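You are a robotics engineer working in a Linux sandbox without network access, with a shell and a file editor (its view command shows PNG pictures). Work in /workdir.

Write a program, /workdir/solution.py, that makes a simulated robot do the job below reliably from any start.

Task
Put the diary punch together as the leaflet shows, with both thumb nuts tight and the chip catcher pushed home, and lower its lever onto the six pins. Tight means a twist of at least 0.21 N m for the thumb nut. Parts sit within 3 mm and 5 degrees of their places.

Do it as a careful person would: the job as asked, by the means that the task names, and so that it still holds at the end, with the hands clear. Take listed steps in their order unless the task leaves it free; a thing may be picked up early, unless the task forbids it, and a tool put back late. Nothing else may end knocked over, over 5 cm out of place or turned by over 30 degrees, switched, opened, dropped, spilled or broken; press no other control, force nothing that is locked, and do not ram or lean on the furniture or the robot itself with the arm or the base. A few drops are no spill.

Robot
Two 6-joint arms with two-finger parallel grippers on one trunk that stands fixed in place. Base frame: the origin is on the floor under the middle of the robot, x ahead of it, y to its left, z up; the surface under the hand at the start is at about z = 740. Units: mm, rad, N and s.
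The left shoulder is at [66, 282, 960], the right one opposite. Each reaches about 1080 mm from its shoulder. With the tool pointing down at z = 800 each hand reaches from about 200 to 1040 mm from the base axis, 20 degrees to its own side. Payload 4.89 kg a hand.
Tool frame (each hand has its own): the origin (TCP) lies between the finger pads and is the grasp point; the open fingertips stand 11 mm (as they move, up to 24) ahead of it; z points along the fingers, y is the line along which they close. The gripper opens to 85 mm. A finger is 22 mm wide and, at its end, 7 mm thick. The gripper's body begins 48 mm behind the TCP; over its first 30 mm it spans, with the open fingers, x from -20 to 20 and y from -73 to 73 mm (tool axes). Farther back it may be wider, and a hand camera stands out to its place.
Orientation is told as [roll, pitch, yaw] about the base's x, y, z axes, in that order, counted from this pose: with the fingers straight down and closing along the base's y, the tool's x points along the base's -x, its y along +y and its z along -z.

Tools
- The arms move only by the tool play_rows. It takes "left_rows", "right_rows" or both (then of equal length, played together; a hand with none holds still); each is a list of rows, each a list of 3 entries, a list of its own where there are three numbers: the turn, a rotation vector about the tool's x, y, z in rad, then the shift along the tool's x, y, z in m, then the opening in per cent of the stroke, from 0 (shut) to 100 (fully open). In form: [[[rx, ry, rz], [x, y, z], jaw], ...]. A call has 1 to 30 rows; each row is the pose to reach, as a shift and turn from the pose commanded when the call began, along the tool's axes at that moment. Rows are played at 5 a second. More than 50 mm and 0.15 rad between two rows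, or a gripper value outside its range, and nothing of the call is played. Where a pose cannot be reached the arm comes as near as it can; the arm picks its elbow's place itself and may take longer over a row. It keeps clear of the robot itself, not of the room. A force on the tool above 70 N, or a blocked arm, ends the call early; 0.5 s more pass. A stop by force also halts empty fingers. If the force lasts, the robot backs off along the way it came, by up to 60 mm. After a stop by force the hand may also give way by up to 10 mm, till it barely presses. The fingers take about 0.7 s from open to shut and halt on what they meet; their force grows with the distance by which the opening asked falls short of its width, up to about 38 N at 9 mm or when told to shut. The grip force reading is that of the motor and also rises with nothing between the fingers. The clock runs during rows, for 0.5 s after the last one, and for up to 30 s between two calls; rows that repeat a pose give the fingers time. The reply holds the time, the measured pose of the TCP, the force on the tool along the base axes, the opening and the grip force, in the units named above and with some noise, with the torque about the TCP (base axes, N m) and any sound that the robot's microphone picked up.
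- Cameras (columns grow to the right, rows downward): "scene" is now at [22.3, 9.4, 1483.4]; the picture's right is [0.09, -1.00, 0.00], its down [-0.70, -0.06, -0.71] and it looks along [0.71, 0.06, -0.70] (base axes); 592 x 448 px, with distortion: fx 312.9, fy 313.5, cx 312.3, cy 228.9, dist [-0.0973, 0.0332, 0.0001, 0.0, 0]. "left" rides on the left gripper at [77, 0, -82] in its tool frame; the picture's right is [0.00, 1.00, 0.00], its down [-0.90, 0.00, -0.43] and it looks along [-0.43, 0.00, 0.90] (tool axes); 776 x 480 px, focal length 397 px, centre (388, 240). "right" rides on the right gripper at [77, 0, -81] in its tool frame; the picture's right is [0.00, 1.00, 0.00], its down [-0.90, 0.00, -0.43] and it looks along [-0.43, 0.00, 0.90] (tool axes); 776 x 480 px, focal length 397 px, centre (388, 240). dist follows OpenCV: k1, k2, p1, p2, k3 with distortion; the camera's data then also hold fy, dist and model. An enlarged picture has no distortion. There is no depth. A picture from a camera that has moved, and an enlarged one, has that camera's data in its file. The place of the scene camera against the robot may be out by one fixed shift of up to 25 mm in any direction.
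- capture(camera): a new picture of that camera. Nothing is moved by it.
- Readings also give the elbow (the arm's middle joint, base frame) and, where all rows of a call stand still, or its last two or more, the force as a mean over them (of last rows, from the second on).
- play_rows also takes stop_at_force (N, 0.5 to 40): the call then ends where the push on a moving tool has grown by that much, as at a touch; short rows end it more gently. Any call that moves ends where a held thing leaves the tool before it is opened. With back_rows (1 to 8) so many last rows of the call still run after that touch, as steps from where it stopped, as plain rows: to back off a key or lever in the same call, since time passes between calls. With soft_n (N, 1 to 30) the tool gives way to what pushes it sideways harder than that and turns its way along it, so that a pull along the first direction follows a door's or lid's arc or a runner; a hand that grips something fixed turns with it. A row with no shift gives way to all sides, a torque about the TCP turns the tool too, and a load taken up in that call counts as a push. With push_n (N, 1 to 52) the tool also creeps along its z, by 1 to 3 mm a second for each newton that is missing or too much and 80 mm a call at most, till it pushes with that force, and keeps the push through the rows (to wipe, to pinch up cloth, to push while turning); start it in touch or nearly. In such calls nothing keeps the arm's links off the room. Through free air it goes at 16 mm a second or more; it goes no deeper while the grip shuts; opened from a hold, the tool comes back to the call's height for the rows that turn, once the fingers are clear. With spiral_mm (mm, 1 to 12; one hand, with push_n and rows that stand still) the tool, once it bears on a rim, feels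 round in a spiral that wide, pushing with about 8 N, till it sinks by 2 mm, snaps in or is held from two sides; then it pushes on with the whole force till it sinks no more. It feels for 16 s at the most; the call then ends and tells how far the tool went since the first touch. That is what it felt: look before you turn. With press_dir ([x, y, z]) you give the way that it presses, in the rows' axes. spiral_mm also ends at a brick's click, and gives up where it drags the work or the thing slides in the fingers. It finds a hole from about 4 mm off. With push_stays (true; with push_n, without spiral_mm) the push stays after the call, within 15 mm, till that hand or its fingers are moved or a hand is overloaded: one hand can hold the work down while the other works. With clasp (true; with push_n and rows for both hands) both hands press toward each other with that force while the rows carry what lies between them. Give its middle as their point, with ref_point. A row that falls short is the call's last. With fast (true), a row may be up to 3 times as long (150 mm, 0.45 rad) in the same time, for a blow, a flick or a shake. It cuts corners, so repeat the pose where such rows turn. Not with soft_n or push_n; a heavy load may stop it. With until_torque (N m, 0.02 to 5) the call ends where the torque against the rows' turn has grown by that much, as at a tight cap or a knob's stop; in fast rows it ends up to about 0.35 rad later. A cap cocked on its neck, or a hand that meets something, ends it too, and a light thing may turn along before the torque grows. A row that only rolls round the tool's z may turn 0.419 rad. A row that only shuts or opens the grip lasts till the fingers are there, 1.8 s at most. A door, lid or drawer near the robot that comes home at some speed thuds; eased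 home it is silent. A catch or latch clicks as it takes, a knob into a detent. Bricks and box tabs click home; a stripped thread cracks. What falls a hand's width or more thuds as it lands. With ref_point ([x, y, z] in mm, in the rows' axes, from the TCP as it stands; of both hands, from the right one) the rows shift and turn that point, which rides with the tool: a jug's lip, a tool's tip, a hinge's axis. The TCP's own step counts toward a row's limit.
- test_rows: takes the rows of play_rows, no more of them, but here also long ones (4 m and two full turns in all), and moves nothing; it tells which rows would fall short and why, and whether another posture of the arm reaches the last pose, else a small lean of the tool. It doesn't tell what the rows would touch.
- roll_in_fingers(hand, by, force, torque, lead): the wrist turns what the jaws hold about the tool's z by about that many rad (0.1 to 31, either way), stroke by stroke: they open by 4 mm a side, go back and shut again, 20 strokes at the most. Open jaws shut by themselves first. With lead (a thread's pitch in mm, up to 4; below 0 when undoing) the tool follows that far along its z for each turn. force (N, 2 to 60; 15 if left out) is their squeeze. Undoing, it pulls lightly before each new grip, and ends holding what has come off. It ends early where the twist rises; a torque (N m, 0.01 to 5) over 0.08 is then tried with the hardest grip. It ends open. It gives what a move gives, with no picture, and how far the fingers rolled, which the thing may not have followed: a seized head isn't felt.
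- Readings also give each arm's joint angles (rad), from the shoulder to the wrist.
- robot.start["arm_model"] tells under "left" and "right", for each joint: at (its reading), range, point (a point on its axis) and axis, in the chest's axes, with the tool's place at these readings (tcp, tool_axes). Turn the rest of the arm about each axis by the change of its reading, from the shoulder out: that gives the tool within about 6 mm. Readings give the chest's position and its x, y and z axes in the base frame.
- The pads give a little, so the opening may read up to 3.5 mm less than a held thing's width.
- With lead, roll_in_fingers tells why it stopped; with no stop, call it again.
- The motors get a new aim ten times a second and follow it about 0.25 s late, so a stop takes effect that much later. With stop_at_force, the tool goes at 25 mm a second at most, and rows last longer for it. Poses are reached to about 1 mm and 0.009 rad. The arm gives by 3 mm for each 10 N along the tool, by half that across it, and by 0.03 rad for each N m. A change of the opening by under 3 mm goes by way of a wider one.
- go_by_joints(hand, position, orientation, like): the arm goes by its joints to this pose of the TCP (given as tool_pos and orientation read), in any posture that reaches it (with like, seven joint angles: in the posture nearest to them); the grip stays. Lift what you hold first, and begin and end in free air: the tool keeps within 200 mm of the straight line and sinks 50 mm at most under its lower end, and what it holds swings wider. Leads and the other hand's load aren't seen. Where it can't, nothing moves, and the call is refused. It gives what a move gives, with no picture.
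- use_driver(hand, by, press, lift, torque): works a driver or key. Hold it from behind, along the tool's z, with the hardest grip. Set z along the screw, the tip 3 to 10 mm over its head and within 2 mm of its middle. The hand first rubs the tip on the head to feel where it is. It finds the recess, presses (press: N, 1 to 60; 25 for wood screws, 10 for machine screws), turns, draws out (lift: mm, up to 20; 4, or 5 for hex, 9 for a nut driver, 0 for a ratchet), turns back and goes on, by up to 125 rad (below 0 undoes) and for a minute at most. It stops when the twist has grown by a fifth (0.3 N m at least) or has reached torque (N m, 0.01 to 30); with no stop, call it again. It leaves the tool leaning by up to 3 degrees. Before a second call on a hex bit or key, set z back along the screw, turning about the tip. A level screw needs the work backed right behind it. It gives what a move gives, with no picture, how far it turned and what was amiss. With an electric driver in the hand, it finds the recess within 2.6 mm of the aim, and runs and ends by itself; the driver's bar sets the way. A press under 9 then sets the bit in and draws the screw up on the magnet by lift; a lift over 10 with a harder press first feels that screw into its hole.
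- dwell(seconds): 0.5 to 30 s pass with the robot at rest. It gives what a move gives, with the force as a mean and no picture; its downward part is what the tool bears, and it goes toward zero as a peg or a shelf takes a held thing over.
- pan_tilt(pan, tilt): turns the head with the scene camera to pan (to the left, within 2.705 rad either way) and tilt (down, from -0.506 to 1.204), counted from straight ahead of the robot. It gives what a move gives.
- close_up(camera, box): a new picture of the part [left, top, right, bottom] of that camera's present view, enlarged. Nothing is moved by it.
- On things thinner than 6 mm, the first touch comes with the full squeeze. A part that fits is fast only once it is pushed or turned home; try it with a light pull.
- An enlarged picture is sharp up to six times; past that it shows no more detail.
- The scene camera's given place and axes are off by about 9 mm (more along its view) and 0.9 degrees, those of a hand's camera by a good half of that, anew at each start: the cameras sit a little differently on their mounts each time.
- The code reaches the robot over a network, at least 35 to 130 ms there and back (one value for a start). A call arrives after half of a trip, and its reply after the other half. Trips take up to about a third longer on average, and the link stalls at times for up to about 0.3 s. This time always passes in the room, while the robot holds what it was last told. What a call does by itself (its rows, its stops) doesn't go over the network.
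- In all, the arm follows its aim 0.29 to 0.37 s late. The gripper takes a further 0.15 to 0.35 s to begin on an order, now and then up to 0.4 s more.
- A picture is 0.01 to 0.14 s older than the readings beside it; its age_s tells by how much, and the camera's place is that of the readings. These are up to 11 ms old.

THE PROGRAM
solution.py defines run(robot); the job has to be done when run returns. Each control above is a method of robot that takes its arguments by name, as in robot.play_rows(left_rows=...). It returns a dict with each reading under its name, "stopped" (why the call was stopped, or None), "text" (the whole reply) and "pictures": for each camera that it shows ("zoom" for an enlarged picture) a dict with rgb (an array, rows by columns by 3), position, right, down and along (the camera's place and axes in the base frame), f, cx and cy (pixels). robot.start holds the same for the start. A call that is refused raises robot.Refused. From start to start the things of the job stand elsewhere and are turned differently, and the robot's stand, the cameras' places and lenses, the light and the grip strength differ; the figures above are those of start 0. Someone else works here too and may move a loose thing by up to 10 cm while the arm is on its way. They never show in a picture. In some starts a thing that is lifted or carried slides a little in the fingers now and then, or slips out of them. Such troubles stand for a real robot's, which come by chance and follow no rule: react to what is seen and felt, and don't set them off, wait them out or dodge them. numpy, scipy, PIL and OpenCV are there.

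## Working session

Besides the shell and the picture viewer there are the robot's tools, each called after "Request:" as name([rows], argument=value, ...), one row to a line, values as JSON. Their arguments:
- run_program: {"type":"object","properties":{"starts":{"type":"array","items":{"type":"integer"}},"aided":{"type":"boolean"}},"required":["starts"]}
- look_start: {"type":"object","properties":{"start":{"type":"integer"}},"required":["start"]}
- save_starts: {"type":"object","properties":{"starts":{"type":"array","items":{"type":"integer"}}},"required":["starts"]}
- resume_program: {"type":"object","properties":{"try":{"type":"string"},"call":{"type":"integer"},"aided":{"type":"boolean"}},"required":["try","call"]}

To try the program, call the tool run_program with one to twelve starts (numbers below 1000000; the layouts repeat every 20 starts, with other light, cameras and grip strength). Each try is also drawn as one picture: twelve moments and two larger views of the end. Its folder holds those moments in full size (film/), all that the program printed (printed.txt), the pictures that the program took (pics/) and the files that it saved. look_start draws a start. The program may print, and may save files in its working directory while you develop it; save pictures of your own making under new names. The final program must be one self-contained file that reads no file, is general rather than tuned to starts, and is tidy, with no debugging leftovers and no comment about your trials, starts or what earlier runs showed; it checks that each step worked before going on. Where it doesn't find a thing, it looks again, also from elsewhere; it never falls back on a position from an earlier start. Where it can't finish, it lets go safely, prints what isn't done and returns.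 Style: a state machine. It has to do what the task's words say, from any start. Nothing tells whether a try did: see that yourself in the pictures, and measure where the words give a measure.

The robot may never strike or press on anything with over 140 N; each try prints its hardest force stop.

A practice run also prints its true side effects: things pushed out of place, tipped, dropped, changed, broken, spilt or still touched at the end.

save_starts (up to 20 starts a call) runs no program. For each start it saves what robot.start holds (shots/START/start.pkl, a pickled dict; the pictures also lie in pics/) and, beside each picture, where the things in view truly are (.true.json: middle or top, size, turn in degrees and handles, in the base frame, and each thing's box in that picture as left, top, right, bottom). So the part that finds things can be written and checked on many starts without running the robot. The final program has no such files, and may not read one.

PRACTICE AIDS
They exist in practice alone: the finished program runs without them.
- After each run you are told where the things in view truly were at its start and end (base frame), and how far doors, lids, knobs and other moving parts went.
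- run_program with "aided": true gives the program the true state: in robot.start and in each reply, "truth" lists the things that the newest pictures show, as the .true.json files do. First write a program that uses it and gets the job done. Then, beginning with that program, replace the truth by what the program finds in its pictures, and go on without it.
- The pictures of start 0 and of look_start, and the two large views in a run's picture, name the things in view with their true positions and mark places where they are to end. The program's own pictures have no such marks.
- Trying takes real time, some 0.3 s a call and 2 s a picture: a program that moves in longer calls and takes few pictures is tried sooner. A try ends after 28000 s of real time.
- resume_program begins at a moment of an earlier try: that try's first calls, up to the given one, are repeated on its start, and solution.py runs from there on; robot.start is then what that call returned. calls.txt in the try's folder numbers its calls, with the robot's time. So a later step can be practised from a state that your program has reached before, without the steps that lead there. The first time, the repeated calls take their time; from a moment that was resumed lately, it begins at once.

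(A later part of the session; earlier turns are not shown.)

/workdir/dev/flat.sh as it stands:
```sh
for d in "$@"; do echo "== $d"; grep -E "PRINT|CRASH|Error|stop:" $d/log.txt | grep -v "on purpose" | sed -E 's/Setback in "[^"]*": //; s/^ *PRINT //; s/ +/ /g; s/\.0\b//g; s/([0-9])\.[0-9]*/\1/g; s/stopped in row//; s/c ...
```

Request:
run_program(starts=[0,1,2,3,4,5,11,12], aided=true)

```text
start 0: the program ran to its end; ended at 732 s after 356 calls; force stops 0; side effects: none; picture: runs/031_start0/film.png
truly, at the start (base frame, mm): chip catcher middle [644.0, 289.0, 750.0], turned -89.0 degrees; die plate middle [890.0, 290.0, 756.0], turned -90.0 degrees; pin guide middle [807.0, 318.0, 750.0], turned -93.0 degrees; punch pin middle [810.0, -130.0, 768.0], turned -90.0 degrees; punch pin middle [810.0, -170.0, 768.0], turned -90.0 degrees; punch pin middle [810.0, -210.0, 768.0], turned -90.0 degrees; punch pin middle [860.0, -130.0, 768.0], turned -90.0 degrees; punch pin middle [860.0, -170.0, 768.0], turned -90.0 degrees; punch pin middle [860.0, -210.0, 768.0], turned -90.0 degrees; thumb nut middle [725.0, -141.0, 749.0], turned -58.0 degrees; thumb nut middle [635.0, -128.0, 749.0], turned -127.0 degrees
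truly, at the end (base frame, mm): chip catcher middle [787.0, 49.0, 756.0], turned -89.0 degrees; die plate middle [816.0, 49.0, 780.0], turned -90.0 degrees; pin guide middle [815.0, 50.0, 795.0], turned -90.0 degrees; punch pin middle [810.0, -130.0, 768.0], turned -90.0 degrees; punch pin middle [810.0, -170.0, 768.0], turned -90.0 degrees; punch pin middle [810.0, -210.0, 768.0], turned -90.0 degrees; punch pin middle [860.0, -130.0, 768.0], turned -90.0 degrees; punch pin middle [860.0, -170.0, 768.0], turned -90.0 degrees; punch pin middle [860.0, -210.0, 768.0], turned -90.0 degrees; thumb nut middle [725.0, -141.0, 749.0], turned -58.0 degrees; thumb nut middle [635.0, -128.0, 749.0], turned -127.0 degrees
truly, parts that move: diary punch lever turns from 0 (shut) to 125 (open) degrees: 125 at the start, 125 to 125 on the way, 125 at the end

start 1: the program ran to its end; ended at 756 s after 344 calls; force stops 0; side effects: none; picture: runs/031_start1/film.png
truly, at the start (base frame, mm): chip catcher middle [699.0, 257.0, 750.0], turned -73.0 degrees; die plate middle [890.0, 290.0, 756.0], turned -90.0 degrees; pin guide middle [810.0, 327.0, 750.0], turned -85.0 degrees; punch pin middle [810.0, -130.0, 768.0], turned -90.0 degrees; punch pin middle [810.0, -170.0, 768.0], turned -90.0 degrees; punch pin middle [810.0, -210.0, 768.0], turned -90.0 degrees; punch pin middle [860.0, -130.0, 768.0], turned -90.0 degrees; punch pin middle [860.0, -170.0, 768.0], turned -90.0 degrees; punch pin middle [860.0, -210.0, 768.0], turned -90.0 degrees; thumb nut middle [654.0, -43.0, 749.0], turned -72.0 degrees; thumb nut middle [711.0, -109.0, 749.0], turned -125.0 degrees; diary punch lever middle [940.0, 50.0, 927.0], turned to 125.0 degrees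 (shut 0.0, open 125.0)
truly, at the end (base frame, mm): chip catcher middle [796.0, 49.0, 756.0], turned -90.0 degrees; die plate middle [816.0, 50.0, 780.0], turned -90.0 degrees; pin guide middle [815.0, 50.0, 795.0], turned -90.0 degrees; punch pin middle [810.0, -130.0, 768.0], turned -90.0 degrees; punch pin middle [810.0, -170.0, 768.0], turned -90.0 degrees; punch pin middle [810.0, -210.0, 768.0], turned -90.0 degrees; punch pin middle [860.0, -130.0, 768.0], turned -90.0 degrees; punch pin middle [860.0, -170.0, 768.0], turned -90.0 degrees; punch pin middle [860.0, -210.0, 768.0], turned -90.0 degrees; thumb nut middle [654.0, -43.0, 749.0], turned -72.0 degrees; thumb nut middle [711.0, -109.0, 749.0], turned -125.0 degrees
truly, parts that move: diary punch lever turns from 0 (shut) to 125 (open) degrees: 125 at the start, 125 to 125 on the way, 125 at the end

start 2: the program ran to its end; ended at 494 s after 230 calls; force stops 0; side effects: none; picture: runs/031_start2/film.png
truly, at the start (base frame, mm): chip catcher middle [705.0, 292.0, 750.0], turned -61.0 degrees; die plate middle [890.0, 290.0, 756.0], turned -90.0 degrees; pin guide middle [817.0, 294.0, 750.0], turned -87.0 degrees; punch pin middle [810.0, -130.0, 768.0], turned -90.0 degrees; punch pin middle [810.0, -170.0, 768.0], turned -90.0 degrees; punch pin middle [810.0, -210.0, 768.0], turned -90.0 degrees; punch pin middle [860.0, -130.0, 768.0], turned -90.0 degrees; punch pin middle [860.0, -170.0, 768.0], turned -90.0 degrees; punch pin middle [860.0, -210.0, 768.0], turned -90.0 degrees; thumb nut middle [732.0, -145.0, 749.0], turned -80.0 degrees; thumb nut middle [791.0, -255.0, 749.0], turned -90.0 degrees; diary punch lever middle [940.0, 50.0, 927.0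], turned to 125.0 degrees (shut 0.0, open 125.0)
truly, at the end (base frame, mm): chip catcher middle [796.0, 50.0, 756.0], turned -90.0 degrees; die plate middle [815.0, 50.0, 780.0], turned -90.0 degrees; pin guide middle [881.0, 212.0, 750.0], turned -9.0 degrees; punch pin middle [810.0, -130.0, 768.0], turned -90.0 degrees; punch pin middle [810.0, -170.0, 768.0], turned -90.0 degrees; punch pin middle [810.0, -210.0, 768.0], turned -90.0 degrees; punch pin middle [860.0, -130.0, 768.0], turned -90.0 degrees; punch pin middle [860.0, -170.0, 768.0], turned -90.0 degrees; thumb nut middle [732.0, -145.0, 749.0], turned -80.0 degrees; thumb nut middle [791.0, -255.0, 749.0], turned -90.0 degrees
truly, parts that move: diary punch lever turns from 0 (shut) to 125 (open) degrees: 125 at the start, 125 to 125 on the way, 125 at the end

start 3: the program ran to its end; ended at 646 s after 304 calls; force stops 0; side effects: none; picture: runs/031_start3/film.png
truly, at the start (base frame, mm): chip catcher middle [638.0, 232.0, 750.0], turned -98.0 degrees; die plate middle [888.0, 285.0, 756.0], turned -92.0 degrees; pin guide middle [803.0, 333.0, 750.0], turned -103.0 degrees; punch pin middle [810.0, -130.0, 768.0], turned -90.0 degrees; punch pin middle [810.0, -170.0, 768.0], turned -90.0 degrees; punch pin middle [810.0, -210.0, 768.0], turned -90.0 degrees; punch pin middle [860.0, -130.0, 768.0], turned -90.0 degrees; punch pin middle [860.0, -170.0, 768.0], turned -90.0 degrees; punch pin middle [860.0, -210.0, 768.0], turned -90.0 degrees; thumb nut middle [664.0, -128.0, 749.0], turned -91.0 degrees; thumb nut middle [788.0, -261.0, 749.0], turned -58.0 degrees; diary punch lever middle [940.0, 50.0, 927.0], turned to 125.0 degrees (shut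 0.0, open 125.0)
truly, at the end (base frame, mm): chip catcher middle [794.0, 49.0, 756.0], turned -90.0 degrees; die plate middle [815.0, 49.0, 780.0], turned -90.0 degrees; pin guide middle [815.0, 50.0, 795.0], turned 90.0 degrees; punch pin middle [810.0, -130.0, 768.0], turned -90.0 degrees; punch pin middle [810.0, -170.0, 768.0], turned -90.0 degrees; punch pin middle [810.0, -210.0, 768.0], turned -90.0 degrees; punch pin middle [860.0, -130.0, 768.0], turned -90.0 degrees; punch pin middle [860.0, -170.0, 768.0], turned -90.0 degrees; punch pin middle [860.0, -210.0, 768.0], turned -90.0 degrees; thumb nut middle [664.0, -128.0, 749.0], turned -91.0 degrees; thumb nut middle [788.0, -261.0, 749.0], turned -58.0 degrees
truly, parts that move: diary punch lever turns from 0 (shut) to 125 (open) degrees: 125 at the start, 125 to 125 on the way, 125 at the end

start 4: the program ran to its end; ended at 499 s after 223 calls; force stops 0; side effects: none; picture: runs/031_start4/film.png
truly, at the start (base frame, mm): chip catcher middle [677.0, 234.0, 750.0], turned -93.0 degrees; die plate middle [890.0, 290.0, 756.0], turned -90.0 degrees; pin guide middle [817.0, 302.0, 750.0], turned -78.0 degrees; punch pin middle [810.0, -130.0, 768.0], turned -90.0 degrees; punch pin middle [810.0, -170.0, 768.0], turned -90.0 degrees; punch pin middle [810.0, -210.0, 768.0], turned -90.0 degrees; punch pin middle [860.0, -130.0, 768.0], turned -90.0 degrees; punch pin middle [860.0, -170.0, 768.0], turned -90.0 degrees; punch pin middle [860.0, -210.0, 768.0], turned -90.0 degrees; thumb nut middle [622.0, -110.0, 749.0], turned -83.0 degrees; thumb nut middle [662.0, -169.0, 749.0], turned -123.0 degrees
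truly, at the end (base frame, mm): chip catcher middle [796.0, 50.0, 756.0], turned -90.0 degrees; die plate middle [816.0, 49.0, 780.0], turned -90.0 degrees; pin guide middle [743.0, 110.0, 754.0], turned -103.0 degrees; punch pin middle [810.0, -130.0, 768.0], turned -90.0 degrees; punch pin middle [810.0, -170.0, 768.0], turned -90.0 degrees; punch pin middle [810.0, -210.0, 768.0], turned -90.0 degrees; punch pin middle [860.0, -130.0, 768.0], turned -90.0 degrees; punch pin middle [860.0, -170.0, 768.0], turned -90.0 degrees; punch pin middle [860.0, -210.0, 768.0], turned -90.0 degrees; thumb nut middle [622.0, -110.0, 749.0], turned -83.0 degrees; thumb nut middle [662.0, -169.0, 749.0], turned -123.0 degrees
truly, parts that move: diary punch lever turns from 0 (shut) to 125 (open) degrees: 125 at the start, 125 to 125 on the way, 125 at the end

start 5: the program ran to its end; ended at 569 s after 271 calls; force stops 0; side effects: none; picture: runs/031_start5/film.png
truly, at the start (base frame, mm): chip catcher middle [677.0, 245.0, 750.0], turned -86.0 degrees; die plate middle [890.0, 290.0, 756.0], turned -90.0 degrees; pin guide middle [808.0, 337.0, 750.0], turned -86.0 degrees; punch pin middle [810.0, -130.0, 768.0], turned -90.0 degrees; punch pin middle [810.0, -170.0, 768.0], turned -90.0 degrees; punch pin middle [810.0, -210.0, 768.0], turned -90.0 degrees; punch pin middle [860.0, -130.0, 768.0], turned -90.0 degrees; punch pin middle [860.0, -170.0, 768.0], turned -90.0 degrees; punch pin middle [860.0, -210.0, 768.0], turned -90.0 degrees; thumb nut middle [644.0, -25.0, 749.0], turned -123.0 degrees; thumb nut middle [646.0, -184.0, 749.0], turned -97.0 degrees
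truly, at the end (base frame, mm): chip catcher middle [796.0, 49.0, 756.0], turned -90.0 degrees; die plate middle [816.0, 50.0, 780.0], turned -90.0 degrees; pin guide middle [815.0, 49.0, 795.0], turned -90.0 degrees; punch pin middle [810.0, -130.0, 768.0], turned -90.0 degrees; punch pin middle [810.0, -170.0, 768.0], turned -90.0 degrees; punch pin middle [810.0, -210.0, 768.0], turned -90.0 degrees; punch pin middle [860.0, -130.0, 768.0], turned -90.0 degrees; punch pin middle [860.0, -170.0, 768.0], turned -90.0 degrees; punch pin middle [860.0, -210.0, 768.0], turned -90.0 degrees; thumb nut middle [644.0, -25.0, 749.0], turned -123.0 degrees; thumb nut middle [646.0, -184.0, 749.0], turned -97.0 degrees
truly, parts that move: diary punch lever turns from 0 (shut) to 125 (open) degrees: 125 at the start, 125 to 125 on the way, 125 at the end

start 11: the program ran to its end; ended at 344 s after 162 calls; force stops 0; side effects: none; picture: runs/031_start11/film.png
truly, at the start (base frame, mm): chip catcher middle [677.0, 279.0, 750.0], turned -107.0 degrees; die plate middle [890.0, 290.0, 756.0], turned -90.0 degrees; pin guide middle [791.0, 279.0, 750.0], turned -102.0 degrees; punch pin middle [810.0, -130.0, 768.0], turned -90.0 degrees; punch pin middle [810.0, -170.0, 768.0], turned -90.0 degrees; punch pin middle [810.0, -210.0, 768.0], turned -90.0 degrees; punch pin middle [860.0, -130.0, 768.0], turned -90.0 degrees; punch pin middle [860.0, -170.0, 768.0], turned -90.0 degrees; punch pin middle [860.0, -210.0, 768.0], turned -90.0 degrees; thumb nut middle [764.0, -197.0, 749.0], turned -119.0 degrees; thumb nut middle [711.0, -225.0, 749.0], turned -103.0 degrees; diary punch lever middle [940.0, 50.0, 927.0], turned to 125.0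 degrees (shut 0.0, open 125.0)
truly, at the end (base frame, mm): chip catcher middle [796.0, 49.0, 756.0], turned -90.0 degrees; die plate middle [846.0, 239.0, 748.0], turned -80.0 degrees; pin guide middle [790.0, 279.0, 750.0], turned -101.0 degrees; punch pin middle [810.0, -130.0, 768.0], turned -90.0 degrees; punch pin middle [810.0, -170.0, 768.0], turned -90.0 degrees; punch pin middle [860.0, -210.0, 768.0], turned -90.0 degrees; thumb nut middle [764.0, -197.0, 749.0], turned -119.0 degrees; thumb nut middle [711.0, -225.0, 749.0], turned -103.0 degrees
truly, parts that move: diary punch lever turns from 0 (shut) to 125 (open) degrees: 125 at the start, 125 to 125 on the way, 125 at the end

start 12: the program ran to its end; ended at 716 s after 308 calls; force stops 0; side effects: none; picture: runs/031_start12/film.png
truly, at the start (base frame, mm): chip catcher middle [682.0, 266.0, 750.0], turned -69.0 degrees; die plate middle [890.0, 290.0, 756.0], turned -90.0 degrees; pin guide middle [804.0, 332.0, 750.0], turned -79.0 degrees; punch pin middle [810.0, -130.0, 768.0], turned -90.0 degrees; punch pin middle [810.0, -170.0, 768.0], turned -90.0 degrees; punch pin middle [810.0, -210.0, 768.0], turned -90.0 degrees; punch pin middle [860.0, -130.0, 768.0], turned -90.0 degrees; punch pin middle [860.0, -170.0, 768.0], turned -90.0 degrees; punch pin middle [860.0, -210.0, 768.0], turned -90.0 degrees; thumb nut middle [770.0, -146.0, 749.0], turned -89.0 degrees; thumb nut middle [767.0, -214.0, 749.0], turned -127.0 degrees; diary punch lever middle [940.0, 50.0, 927.0], turned to 125.0 degrees (shut 0.0, open 125.0)
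truly, at the end (base frame, mm): chip catcher middle [796.0, 52.0, 756.0], turned -90.0 degrees; die plate middle [815.0, 49.0, 780.0], turned -90.0 degrees; pin guide middle [736.0, 44.0, 756.0], turned 96.0 degrees; punch pin middle [810.0, -130.0, 768.0], turned -90.0 degrees; punch pin middle [810.0, -170.0, 768.0], turned -90.0 degrees; punch pin middle [810.0, -210.0, 768.0], turned -90.0 degrees; punch pin middle [860.0, -130.0, 768.0], turned -90.0 degrees; punch pin middle [860.0, -170.0, 768.0], turned -90.0 degrees; punch pin middle [860.0, -210.0, 768.0], turned -90.0 degrees; thumb nut middle [770.0, -146.0, 749.0], turned -89.0 degrees; thumb nut middle [767.0, -214.0, 749.0], turned -127.0 degrees
truly, parts that move: diary punch lever turns from 0 (shut) to 125 (open) degrees: 125 at the start, 125 to 125 on the way, 125 at the end
```

```bash
cd /workdir; for d in runs/031_start*; do cp -r $d data/; done; sh dev/flat.sh data/031_start*
```

```text
== data/031_start0
74 DROP cat 624 145 803|93 FLAT 653 154 753 -79 5 654 154 753 -79 5|140 DROP die 840 209 889|162 FLAT 833 226 763 -92 11 834 226 764 -92 12|176 DROP die 804 129 869|198 FLAT 699 127 750 -71 0 699 128 750 -71 180|211 DROP die 783 49 862|233 FLAT 715 73 749 -269 1 715 73 750 -89 0|245 DROP die 731 67 823|267 FLAT 715 73 750 -89 0 715 74 750 -89 0|311 DROP guide 787 98 869|333 FLAT 725 191 749  26 179 725 192 750 -154 180|415 FLAT 690 279 749 -90 0 690 280 750 90 0|430 DROP guide 774 70 861|451 FLAT 714 90 756 61 179 714 90 756 61 180|529 FLAT 691 280 749 -270 0 691 280 750 -90 0|543 DROP guide 758 112 850|564 FLAT 740 141 753 68 2 741 141 754 -112 2|579 DROP guide 773 51 864|603 FLAT 713 96 759 -267 88 713 96 761 -74 90|647 FLAT 677 280 749 -90 0 677 280 750 -90 0|662 DROP guide 783 50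 866|698 FLAT 776 64 785 -89 0 777 65 786 -89 0|732 The punch is together and its lever is down.|
== data/031_start1
74 DROP cat 649 146 829|93 FLAT 669 188 753 -81 3 669 188 754 -82 3|102 the cat is no longer where it was seen.|121 FLAT 694 263 750 -78 0 695 264 750 -78 0|170 DROP die 827 189 889|192 FLAT 847 214 764 -88 12 847 214 765 -88 13|207 DROP die 793 89 869|231 FLAT 777 112 780 88 0 778 112 780 -93 0|244 DROP die 782 49 862|267 FLAT 786 48 780 -90 1 787 48 780 -90 0|288 DROP die 782 50 861|316 FLAT 787 48 780 -89 2 788 48 780 -90 0|371 DROP guide 787 95 869|392 FLAT 783 179 753 -138 2 784 180 754 -138 2|407 DROP guide 785 180 869|430 FLAT 746 217 752 -136 177 746 217 753 -136 178|504 FLAT 689 279 749 -269 1 689 280 750 91 0|519 DROP guide 782 49 866|559 FLAT 787 74 790 -270 159 788 75 791 90 159|644 FLAT 688 279 749 -90 1 688 280 750 -90 0|658 DROP guide 739 154 840|679 FLAT 732 160 752 -256 3 732 161 754 -76 2|717 FLAT 779 47 785 -86 1 780 48 786 -86 0|756 The punch is together and its lever is down.|
== data/031_start11
74 DROP cat 636 267 808|93 FLAT 670 281 751 -107 0 671 281 750 -107 0|141 DROP die 890 289 890|163 FLAT 889 289 757  -90 0 890 290 756 -90 0|198 FLAT 891 288 756 90 1 891 289 756 -90 0|212 DROP die 853 229 890|234 FLAT 846 239 748 -80 2 846 239 748 -80 2|242 the fingers met something on the way to the die.|263 FLAT 846 239 748 -260 1 846 239 748 -80 2|328 FLAT 846 239 748 -260 2 846 239 748 -80 2|343 Not done: lay the die on; lay the guide on; set the thumb nuts on the s|
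== data/031_start12
75 DROP cat 641 228 808|94 FLAT 675 263 751 -68 0 676 264 750 -68 0|150 DROP die 783 49 890|176 FLAT 787 65 780 -90 1 787 65 780 -90 0|190 DROP die 783 50 862|213 FLAT 787 63 780 -97 0 787 64 780 -97 0|227 DROP die 783 51 864 |252 FLAT 786 63 780 83 0 786 64 780 -97 0|265 DROP die 783 49 864|289 FLAT 782 53 780 -92 0 782 54 780 -92 0|333 DROP guide 791 167 870|358 FLAT 665 197 755 -113 89 665 198 755 -108 90|411 FLAT 673 280 750 -90 0 673 281 750 90 0|427 DROP guide 783 48 867|464 FLAT 783 43 786 -268 1 783 44 786 92 0|487 DROP guide 783 50 875|515 FLAT 782 48 786 -267 0 782 49 786 92 0|564 FLAT 736 44 756 -264 0 737 44 756 96 0|580 the fingers met something on the way to the guide.|607 FLAT 736 44 756 -84 0 736 44 756 96 0|649 FLAT 736 44 756 -264 0 736 44 756 96 0|715 Not done: lay the guide on; set the thumb nuts on the studs; tighten th|
== data/031_start2
75 DROP cat 647 99 830 |95 FLAT 673 125 755 -78 7 674 126 754 -78 7|143 DROP die 815 169 890 |166 FLAT 721 169 749 -75 3 721 169 749 -75 3|180 DROP die 731 149 843|201 FLAT 724 168 749 -80 3 724 168 750 -80 3|214 DROP die 723 169 840 |236 FLAT 725 166 749 -262 3 725 166 750 -81 3|251 DROP die 783 49 862 |274 FLAT 777 49 780 87 0 777 49 780 -92 0|328 DROP guide 816 219 870 |349 FLAT 816 244 750 -61 0 816 244 750 -61 0|364 DROP guide 808 145 910 |386 FLAT 881 211 750 -10 179 881 212 750 -9 180|396 the fingers met something on the way to the guide.|446 FLAT 881 211 750 -190 179 881 212 750 -9 180|493 Not done: lay the guide on; set the thumb nuts on the studs; tighten th|
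== data/031_start3
73 DROP cat 606 190 807|91 FLAT 637 212 751 -98 0 637 212 750 -98 0|144 DROP die 795 98 890|165 FLAT 736 151 750 54 4 736 151 750 -126 176|180 DROP die 783 50 863|203 FLAT 787 46 781 89 2 787 47 780 -90 180|224 DROP die 783 51 865|251 FLAT 784 48 781 -92 0 785 48 780 -92 180|299 FLAT 785 47 781 -265 1 785 47 780 -85 180|355 DROP guide 791 167 864|376 FLAT 766 228 750 24 179 767 228 750 -156 180|452 FLAT 691 278 750 -90 0 691 279 750 90 0|466 DROP guide 749 133 846|486 FLAT 724 142 754 -131 2 724 143 754 50 2|502 DROP guide 783 49 868|525 FLAT 779 49 787 -90 1 779 50 786 90 0|538 DROP guide 778 49 880|560 FLAT 782 48 787 -89 1 782 49 786 92 0|581 DROP guide 783 49 870|608 FLAT 778 47 786 -89 1 779 48 786 91 0|645 The punch is together and its lever is down.|
== data/031_start4
76 DROP cat 635 189 807|96 FLAT 672 225 750 -91 0 673 226 750 -91 0|152 DROP die 839 210 890 |176 FLAT 848 233 767 -95 22 848 233 768 -91 23|193 DROP die 782 49 863|218 FLAT 790 48 780 -90 1 790 49 780 -90 0|268 FLAT 790 49 780 -90 1 791 49 780 -90 0|290 DROP die 782 49 862|319 FLAT 792 50 780 -87 1 792 50 780 -87 0|363 DROP guide 785 72 870 |386 FLAT 743 109 754  -103 2 743 110 754 -103 2|394 the fingers met something on the way to the guide.|416 FLAT 743 109 753 -103 2 743 110 754 -103 2|479 FLAT 743 109 753 77 2 743 110 754 -103 2|499 Not done: lay the guide on; set the thumb nuts on the studs; tighten th|
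== data/031_start5
73 DROP cat 638 73 809|92 FLAT 672 95 755  -90 7 673 95 754 -90 8|143 DROP die 783 50 876|168 FLAT 783 45 780 -91 0 783 45 780 -91 0|189 DROP die 783 48 865|218 FLAT 780 49 780 -90 1 781 49 780 -90 0|238 DROP die 783 49 862|265 FLAT 776 48 780 -269 0 776 49 780 -89 0|286 DROP die 783 50 862|314 FLAT 784 49 780 -265 1 784 50 780 -85 0|370 DROP guide 801 265 869|391 FLAT 814 298 750 -91 0 815 299 750 -91 0|406 DROP guide 783 50 869|431 FLAT 779 59 786  -88 0 779 60 786 -88 0|444 DROP guide 778 60 879|466 FLAT 785 59 786 -90 0 785 60 786 -90 0|479 DROP guide 783 50 875|501 FLAT 782 52 786  -90 1 783 52 786 -90 0|515 DROP guide 783 48 875|537 FLAT 783 50 786  90 0 784 51 786 -90 0|569 The punch is together and its lever is down.|
```

```bash
cd /workdir; ls; wc -l src/*; cat dev/build.sh; cat src/a_head.py src/b_arm.py
```

```text
__pycache__
data
dev
log.txt
pics
runs
shots
solution.py
src
src_029
src_v0
start0
  161 src/a_head.py
  152 src/b_arm.py
   86 src/c_view.py
  416 src/d_sight.py
  240 src/e_parts.py
  406 src/f_bench.py
  256 src/g_job.py
 1717 total
cd /workdir; python3 - <<'PY'
import glob
open('solution.py','w').write('\n\n\n'.join(open(f).read().strip('\n') for f in sorted(glob.glob('src/[a-g]_*.py')))+'\n')
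PY
[ "$1" = spy ] && cat dev/spy.py >> solution.py; [ -n "$2" ] && cat $2 >> solution.py; python3 -c "import ast;ast.parse(open('solution.py').read())"; wc -l solution.py
"""Puts the six-hole diary punch together as its leaflet shows.

Order: chip catcher, die plate, pin guide, two thumb nuts, six pins, lever.
Lengths are in mm, angles in rad, forces in N. Poses are 4 x 4 matrices in the
base frame. The punch's own frame lies on the table midway between its studs,
with x towards the lever's hinge and y along the row of holes.
"""
from collections import defaultdict
from contextlib import suppress
from copy import copy
from dataclasses import dataclass, field, replace
from enum import Enum
from itertools import product

import cv2
import numpy as np
from scipy import fft, ndimage
from scipy.spatial.transform import Rotation

TABLE_Z = 740.0                 # rough; measured once the punch is in view

# The punch, in its own frame.
PLATE_TOP = 6.0
BLOCK_TOP = 36.0
TUNNEL_MOUTH = -45.0
STUD_Y = 78.0
STUD_TOP = 73.0
PIN_HOLES_Y = 19.0 * np.arange(-2.5, 3.0)
HINGE = np.array([65.0, 0.0, 102.0])
LEVER_OPEN = np.radians(125)
HANDLE_RADIUS = 168.0
LEVER_FOOT = 35.0               # the open lever leans back from here,
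LEAFLET_FOOT = 110.0            # and the leaflet from here or farther off
LEANING_BACK = 1 / 3
ROUND_PLACE = np.array([-120.0, -240.0, 0.0])   # free table, to lay round parts on
BAR_PLACE = np.array([-125.0, 230.0, 0.0])      # and bars, once the chip catcher is in
LEVER_BERTH = 120.0             # to either side: nearer than this a hand keeps in front of the lever

# The parts. Each has its origin in the middle of its underside.
BAR_SIDES = (-15.0, 15.0)       # of the die plate and the pin guide
BAR_ENDS = (-92.0, 92.0)
DIE_THICK = 9.0
DIE_REST = 12.0
GUIDE_THICK = 20.0
GUIDE_FOOT = 3.0
GUIDE_TOP = BLOCK_TOP + DIE_THICK + GUIDE_THICK
CATCHER_HOME = -8.0
NUT_HEIGHT = 18.0
NUT_WIDTH = 27.0
NUT_OPENING = 37.0
PIN_LENGTH = 47.0
PIN_HEAD = 12.0
PIN_IN_RACK = 5.0
RACK_TOP = 19.0
RACK_MARGIN = 21.0              # from the outer pins to its edge
PIN_SEAT = GUIDE_TOP - 16.5
UPRIGHT = 0.96                  # the least cosine of the lean of a round part that stands
RIGHT_WAY_UP = 0.8              # and of a flat one that can be taken as it lies

# Twists on a thumb nut, in N m. It is tight from 0.21 on.
SNUG = 0.12
TIGHT_ENOUGH = 0.30
TIGHTEN_TO = 0.45

# The gripper and its camera.
STROKE = 85.0
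PINCH = 19.0                    # ahead of the TCP: where the pads hold a part
CAMERA_AT = np.array([77.0, 0.0, -82.0])
CLEAR_SIGHT = np.array([-0.36, 0.0, 0.93])      # a line of sight that passes the fingers
MOUNT_SPREAD = (4, 4, 7, 0.012, 0.012, 0.012)
HAND_RADIUS = 80.0              # the room that it needs to turn in
TRAVEL_HEIGHT = 170.0           # of the TCP over the table: clear of all but the lever
CLEARANCE = 22.0                # between what is carried and what it passes

SHADE_NOISE = 3.0               # the pictures' grain

SETBACKS_A_STEP = 6
SETBACKS_IN_ALL = 30

X, Y, Z = np.eye(3)
FLIP = np.diag([-1.0, 1.0, -1.0, 1.0])     # a tool that points straight down
MIRROR = np.diag([1.0, -1.0, 1.0, 1.0])


class Setback(Exception):
    """A step went wrong in a way that another attempt may mend."""


# --------------------------------------------------------------------------
# Poses
# --------------------------------------------------------------------------

def turn(vector):
    return Rotation.from_rotvec(vector).as_matrix()


def turn_vector(matrix):
    return Rotation.from_matrix(matrix).as_rotvec()


def pose(position=(0, 0, 0), axes=None):
    result = np.eye(4)
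    result[:3, 3] = position
    if axes is not None:
        result[:3, :3] = axes
    return result


def nudge(change):
    return pose(change[:3], turn(change[3:]))


def change_of(frame):
    return np.concatenate([frame[:3, 3], turn_vector(frame[:3, :3])])


def upright(position, yaw):
    return pose(position, turn(Z * yaw))


def tool_axes(pitch=0.0, yaw=0.0, roll=0.0):
    """Axes of a tool that is turned from pointing straight down."""
    return Rotation.from_euler('xyz', [roll, pitch, yaw]).as_matrix() @ FLIP[:3, :3]


def inverse(frame):
    return np.linalg.inv(frame)


def place(frame, points):
    return np.asarray(points, float) @ frame[:3, :3].T + frame[:3, 3]


def shifted(frame, shift):
    return pose(frame[:3, 3] + shift, frame[:3, :3])


def heading(frame):
    return np.arctan2(frame[1, 0], frame[0, 0])


def tool_yaw(tool):
    return heading(tool @ FLIP)


def unit(vectors):
    vectors = np.asarray(vectors, float)
    return vectors / np.maximum(np.linalg.norm(vectors, axis=-1, keepdims=True), 1e-9)


def gap(a, b):
    """Distance and angle between two poses."""
    return (np.linalg.norm(a[:3, 3] - b[:3, 3]),
            np.linalg.norm(turn_vector(a[:3, :3].T @ b[:3, :3])))


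def blend(a, b, share):
    swing = turn_vector(a[:3, :3].T @ b[:3, :3])
    return pose(a[:3, 3] + share * (b[:3, 3] - a[:3, 3]), a[:3, :3] @ turn(share * swing))


# --------------------------------------------------------------------------
# Arms
# --------------------------------------------------------------------------

class Arm:
    """One arm. Rows count from the commanded pose, so that pose is tracked as `aim`."""

    def __init__(self, robot, name):
        self.robot = robot
        self.name = name
        self.side = 1 if name == 'left' else -1
        self.read(robot.start)
        self.lens = robot.start['pictures'][name]
        self.mount = inverse(self.tool) @ given_pose(self.lens)
        self.opening = min(self.width, STROKE)
        self.take_aim_from_reading()
        self.measure_links(robot.start)

    def read(self, reply):
        roll, pitch, yaw = reply[self.name + '_orientation']
        self.tool = pose(reply[self.name + '_tool_pos'], tool_axes(pitch, yaw, roll))
        self.force = np.array(reply[self.name + '_force'])
        self.moment = np.array(reply[self.name + '_moment'])
        self.width = reply[self.name + '_width']

    def take_aim_from_reading(self):
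        self.aim = self.tool.copy()
        self.readings = 1

    def measure_links(self, start):
        model = start['arm_model'][self.name]
        chest = pose(start['chest position'], np.array(start['chest axes']).T)
        joints = place(chest, model['point'])
        across = unit(chest[:3, :3] @ model['axis'][1])
        tcp = place(chest, model['tcp'])
        along = chest[:3, :3] @ model['tool_axes'][2]

        def in_plane(vector):
            return np.linalg.norm(vector - across * (vector @ across))

        self.shoulder = joints[0]
        self.span = in_plane(joints[3] - joints[1]) + in_plane(joints[4] - joints[3])
        self.hand_length = (tcp - joints[5]) @ along
        wrist = tcp - self.hand_length * along
        self.wrist_length = np.linalg.norm(wrist - joints[5])
        self.wrist_offset = (wrist - joints[0]) @ across

    def spare_reach(self, tool):
        """How far the elbow is from being stretched out with the tool at this pose."""
        wrist = tool[:3, 3] - self.hand_length * tool[:3, 2] - self.shoulder
        distance = max(np.hypot(wrist[0], wrist[1]), 2 * abs(self.wrist_offset))
        bearing = np.arctan2(wrist[1], wrist[0]) - np.arcsin(self.wrist_offset / distance)
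        across = turn(Z * bearing) @ Y
        forearm_end = (wrist - self.wrist_offset * across
                       + self.wrist_length * unit(np.cross(across, tool[:3, 2])))
        return self.span - np.linalg.norm(forearm_end)

    def within_reach(self, tool):
        """This pose, drawn towards the shoulder if the elbow would be stretched out."""
        inward = unit((self.shoulder - tool[:3, 3]) * (1, 1, 0))
        return shifted(tool, inward * np.clip(18 - self.spare_reach(tool), 0, 80))

    def play(self, poses, **options):
        """Plays one call. Returns why it was stopped, or None."""
        start, back = self.aim, inverse(self.aim)
        rows = []
        for target in poses:
            step = back @ target
            rows.append([turn_vector(step[:3, :3]).tolist(), (step[:3, 3] / 1000).tolist(),
                         float(100 * self.opening / STROKE)])
        reply = self.robot.play_rows(**{self.name + '_rows': rows}, **options)
        self.read(reply)
        stopped = reply['stopped']
        if stopped and "row's line" in stopped:
            self.aim = min((blend(a, b, share) for a, b in zip([start] + poses, poses)
                            for share in np.linspace(0, 1, 11)),
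                           key=lambda on_line: np.dot(gap(on_line, self.tool), (1, 100)))
        elif stopped or 'push_n' in options:
            self.take_aim_from_reading()
        else:
            self.aim = poses[-1]
        if stopped and 'left the tool' in stopped and 'until_torque' not in options:
            raise Setback('the part slipped out of the fingers')
        if stopped and not options:
            raise Setback('the %s arm was stopped: %s' % (self.name, stopped))
        return stopped

    def rows_to(self, targets, step, swing):
        poses, last = [], self.aim
        for target in targets:
            distance, angle = gap(last, target)
            count = int(np.ceil(max(distance / step, angle / swing, 1e-3)))
            poses += [blend(last, target, (k + 1) / count) for k in range(count)]
            last = target
        return poses

    def move(self, *targets, step=35.0, swing=0.13, rest=2, free=True):
        """Moves through the poses in straight lines. `free`: the tool ends touching nothing."""
        poses = self.rows_to(targets, step, swing) + [targets[-1]] * rest
        for first in range(0, len(poses), 30):
            self.play(poses[first:first + 30])
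        if free and rest >= 2:
            distance, angle = gap(self.aim, self.tool)
            if distance > 12 or angle > 0.08:
                self.take_aim_from_reading()
                raise Setback('the %s arm fell short of a pose' % self.name)
            self.readings += 1
            self.aim = blend(self.aim, self.tool, max(0.15, 1 / self.readings))

    def settle(self, target, point=(0, 0, 0), within=0.4):
        """Nudges the tool until a point that rides with it stands over its target."""
        for _ in range(4):
            miss = place(target, point) - place(self.tool, point)
            twist = turn_vector(target[:3, :3] @ self.tool[:3, :3].T)
            if np.hypot(miss[0], miss[1]) < within and abs(twist[2]) < 0.005:
                return
            nudged = pose(self.aim[:3, 3], turn(0.6 * twist) @ self.aim[:3, :3])
            nudged = shifted(nudged, place(self.aim, point) + 0.7 * miss - place(nudged, point))
            self.move(nudged, rest=1)

    def feel(self, shift, force, step=5.0):
        """Moves straight by `shift` till something pushes back. Tells whether it did."""
        poses = self.rows_to([shifted(self.aim, shift)], step, 0.1)
        return any(self.play(poses[first:first + 30], stop_at_force=force)
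                   for first in range(0, len(poses), 30))

    def search_hole(self, force, radius):
        """Feels round in a spiral, pressing straight down."""
        down = self.aim[:3, :3].T @ -Z
        self.play([self.aim] * 2, push_n=force, spiral_mm=radius, press_dir=down.tolist())

    def grip(self, opening):
        self.opening = opening
        self.play([self.aim] * 2)

    def dwell(self, seconds):
        self.read(self.robot.dwell(seconds=seconds))

    def look(self, around=None):
        """A picture from the hand's camera; enlarged to just show the points `around`."""
        if around is None:
            return View(self.robot.capture(camera=self.name)['pictures'][self.name], self)
        rows, columns = self.lens['rgb'].shape[:2]
        seen = place(inverse(self.tool @ self.mount), around)
        pixels = seen[:, :2] / seen[:, 2:] * self.lens['f'] + (self.lens['cx'], self.lens['cy'])
        low, high = pixels.min(0), pixels.max(0)
        size = np.array([columns, rows]) * np.clip(max((high - low) / (columns, rows)), 0.2, 1)
        corner = np.clip((low + high - size) / 2, 0, (columns, rows) - size)
        box = [int(value) for value in (*corner, *(corner + size))]
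        return View(self.robot.close_up(camera=self.name, box=box)['pictures']['zoom'], self)
```

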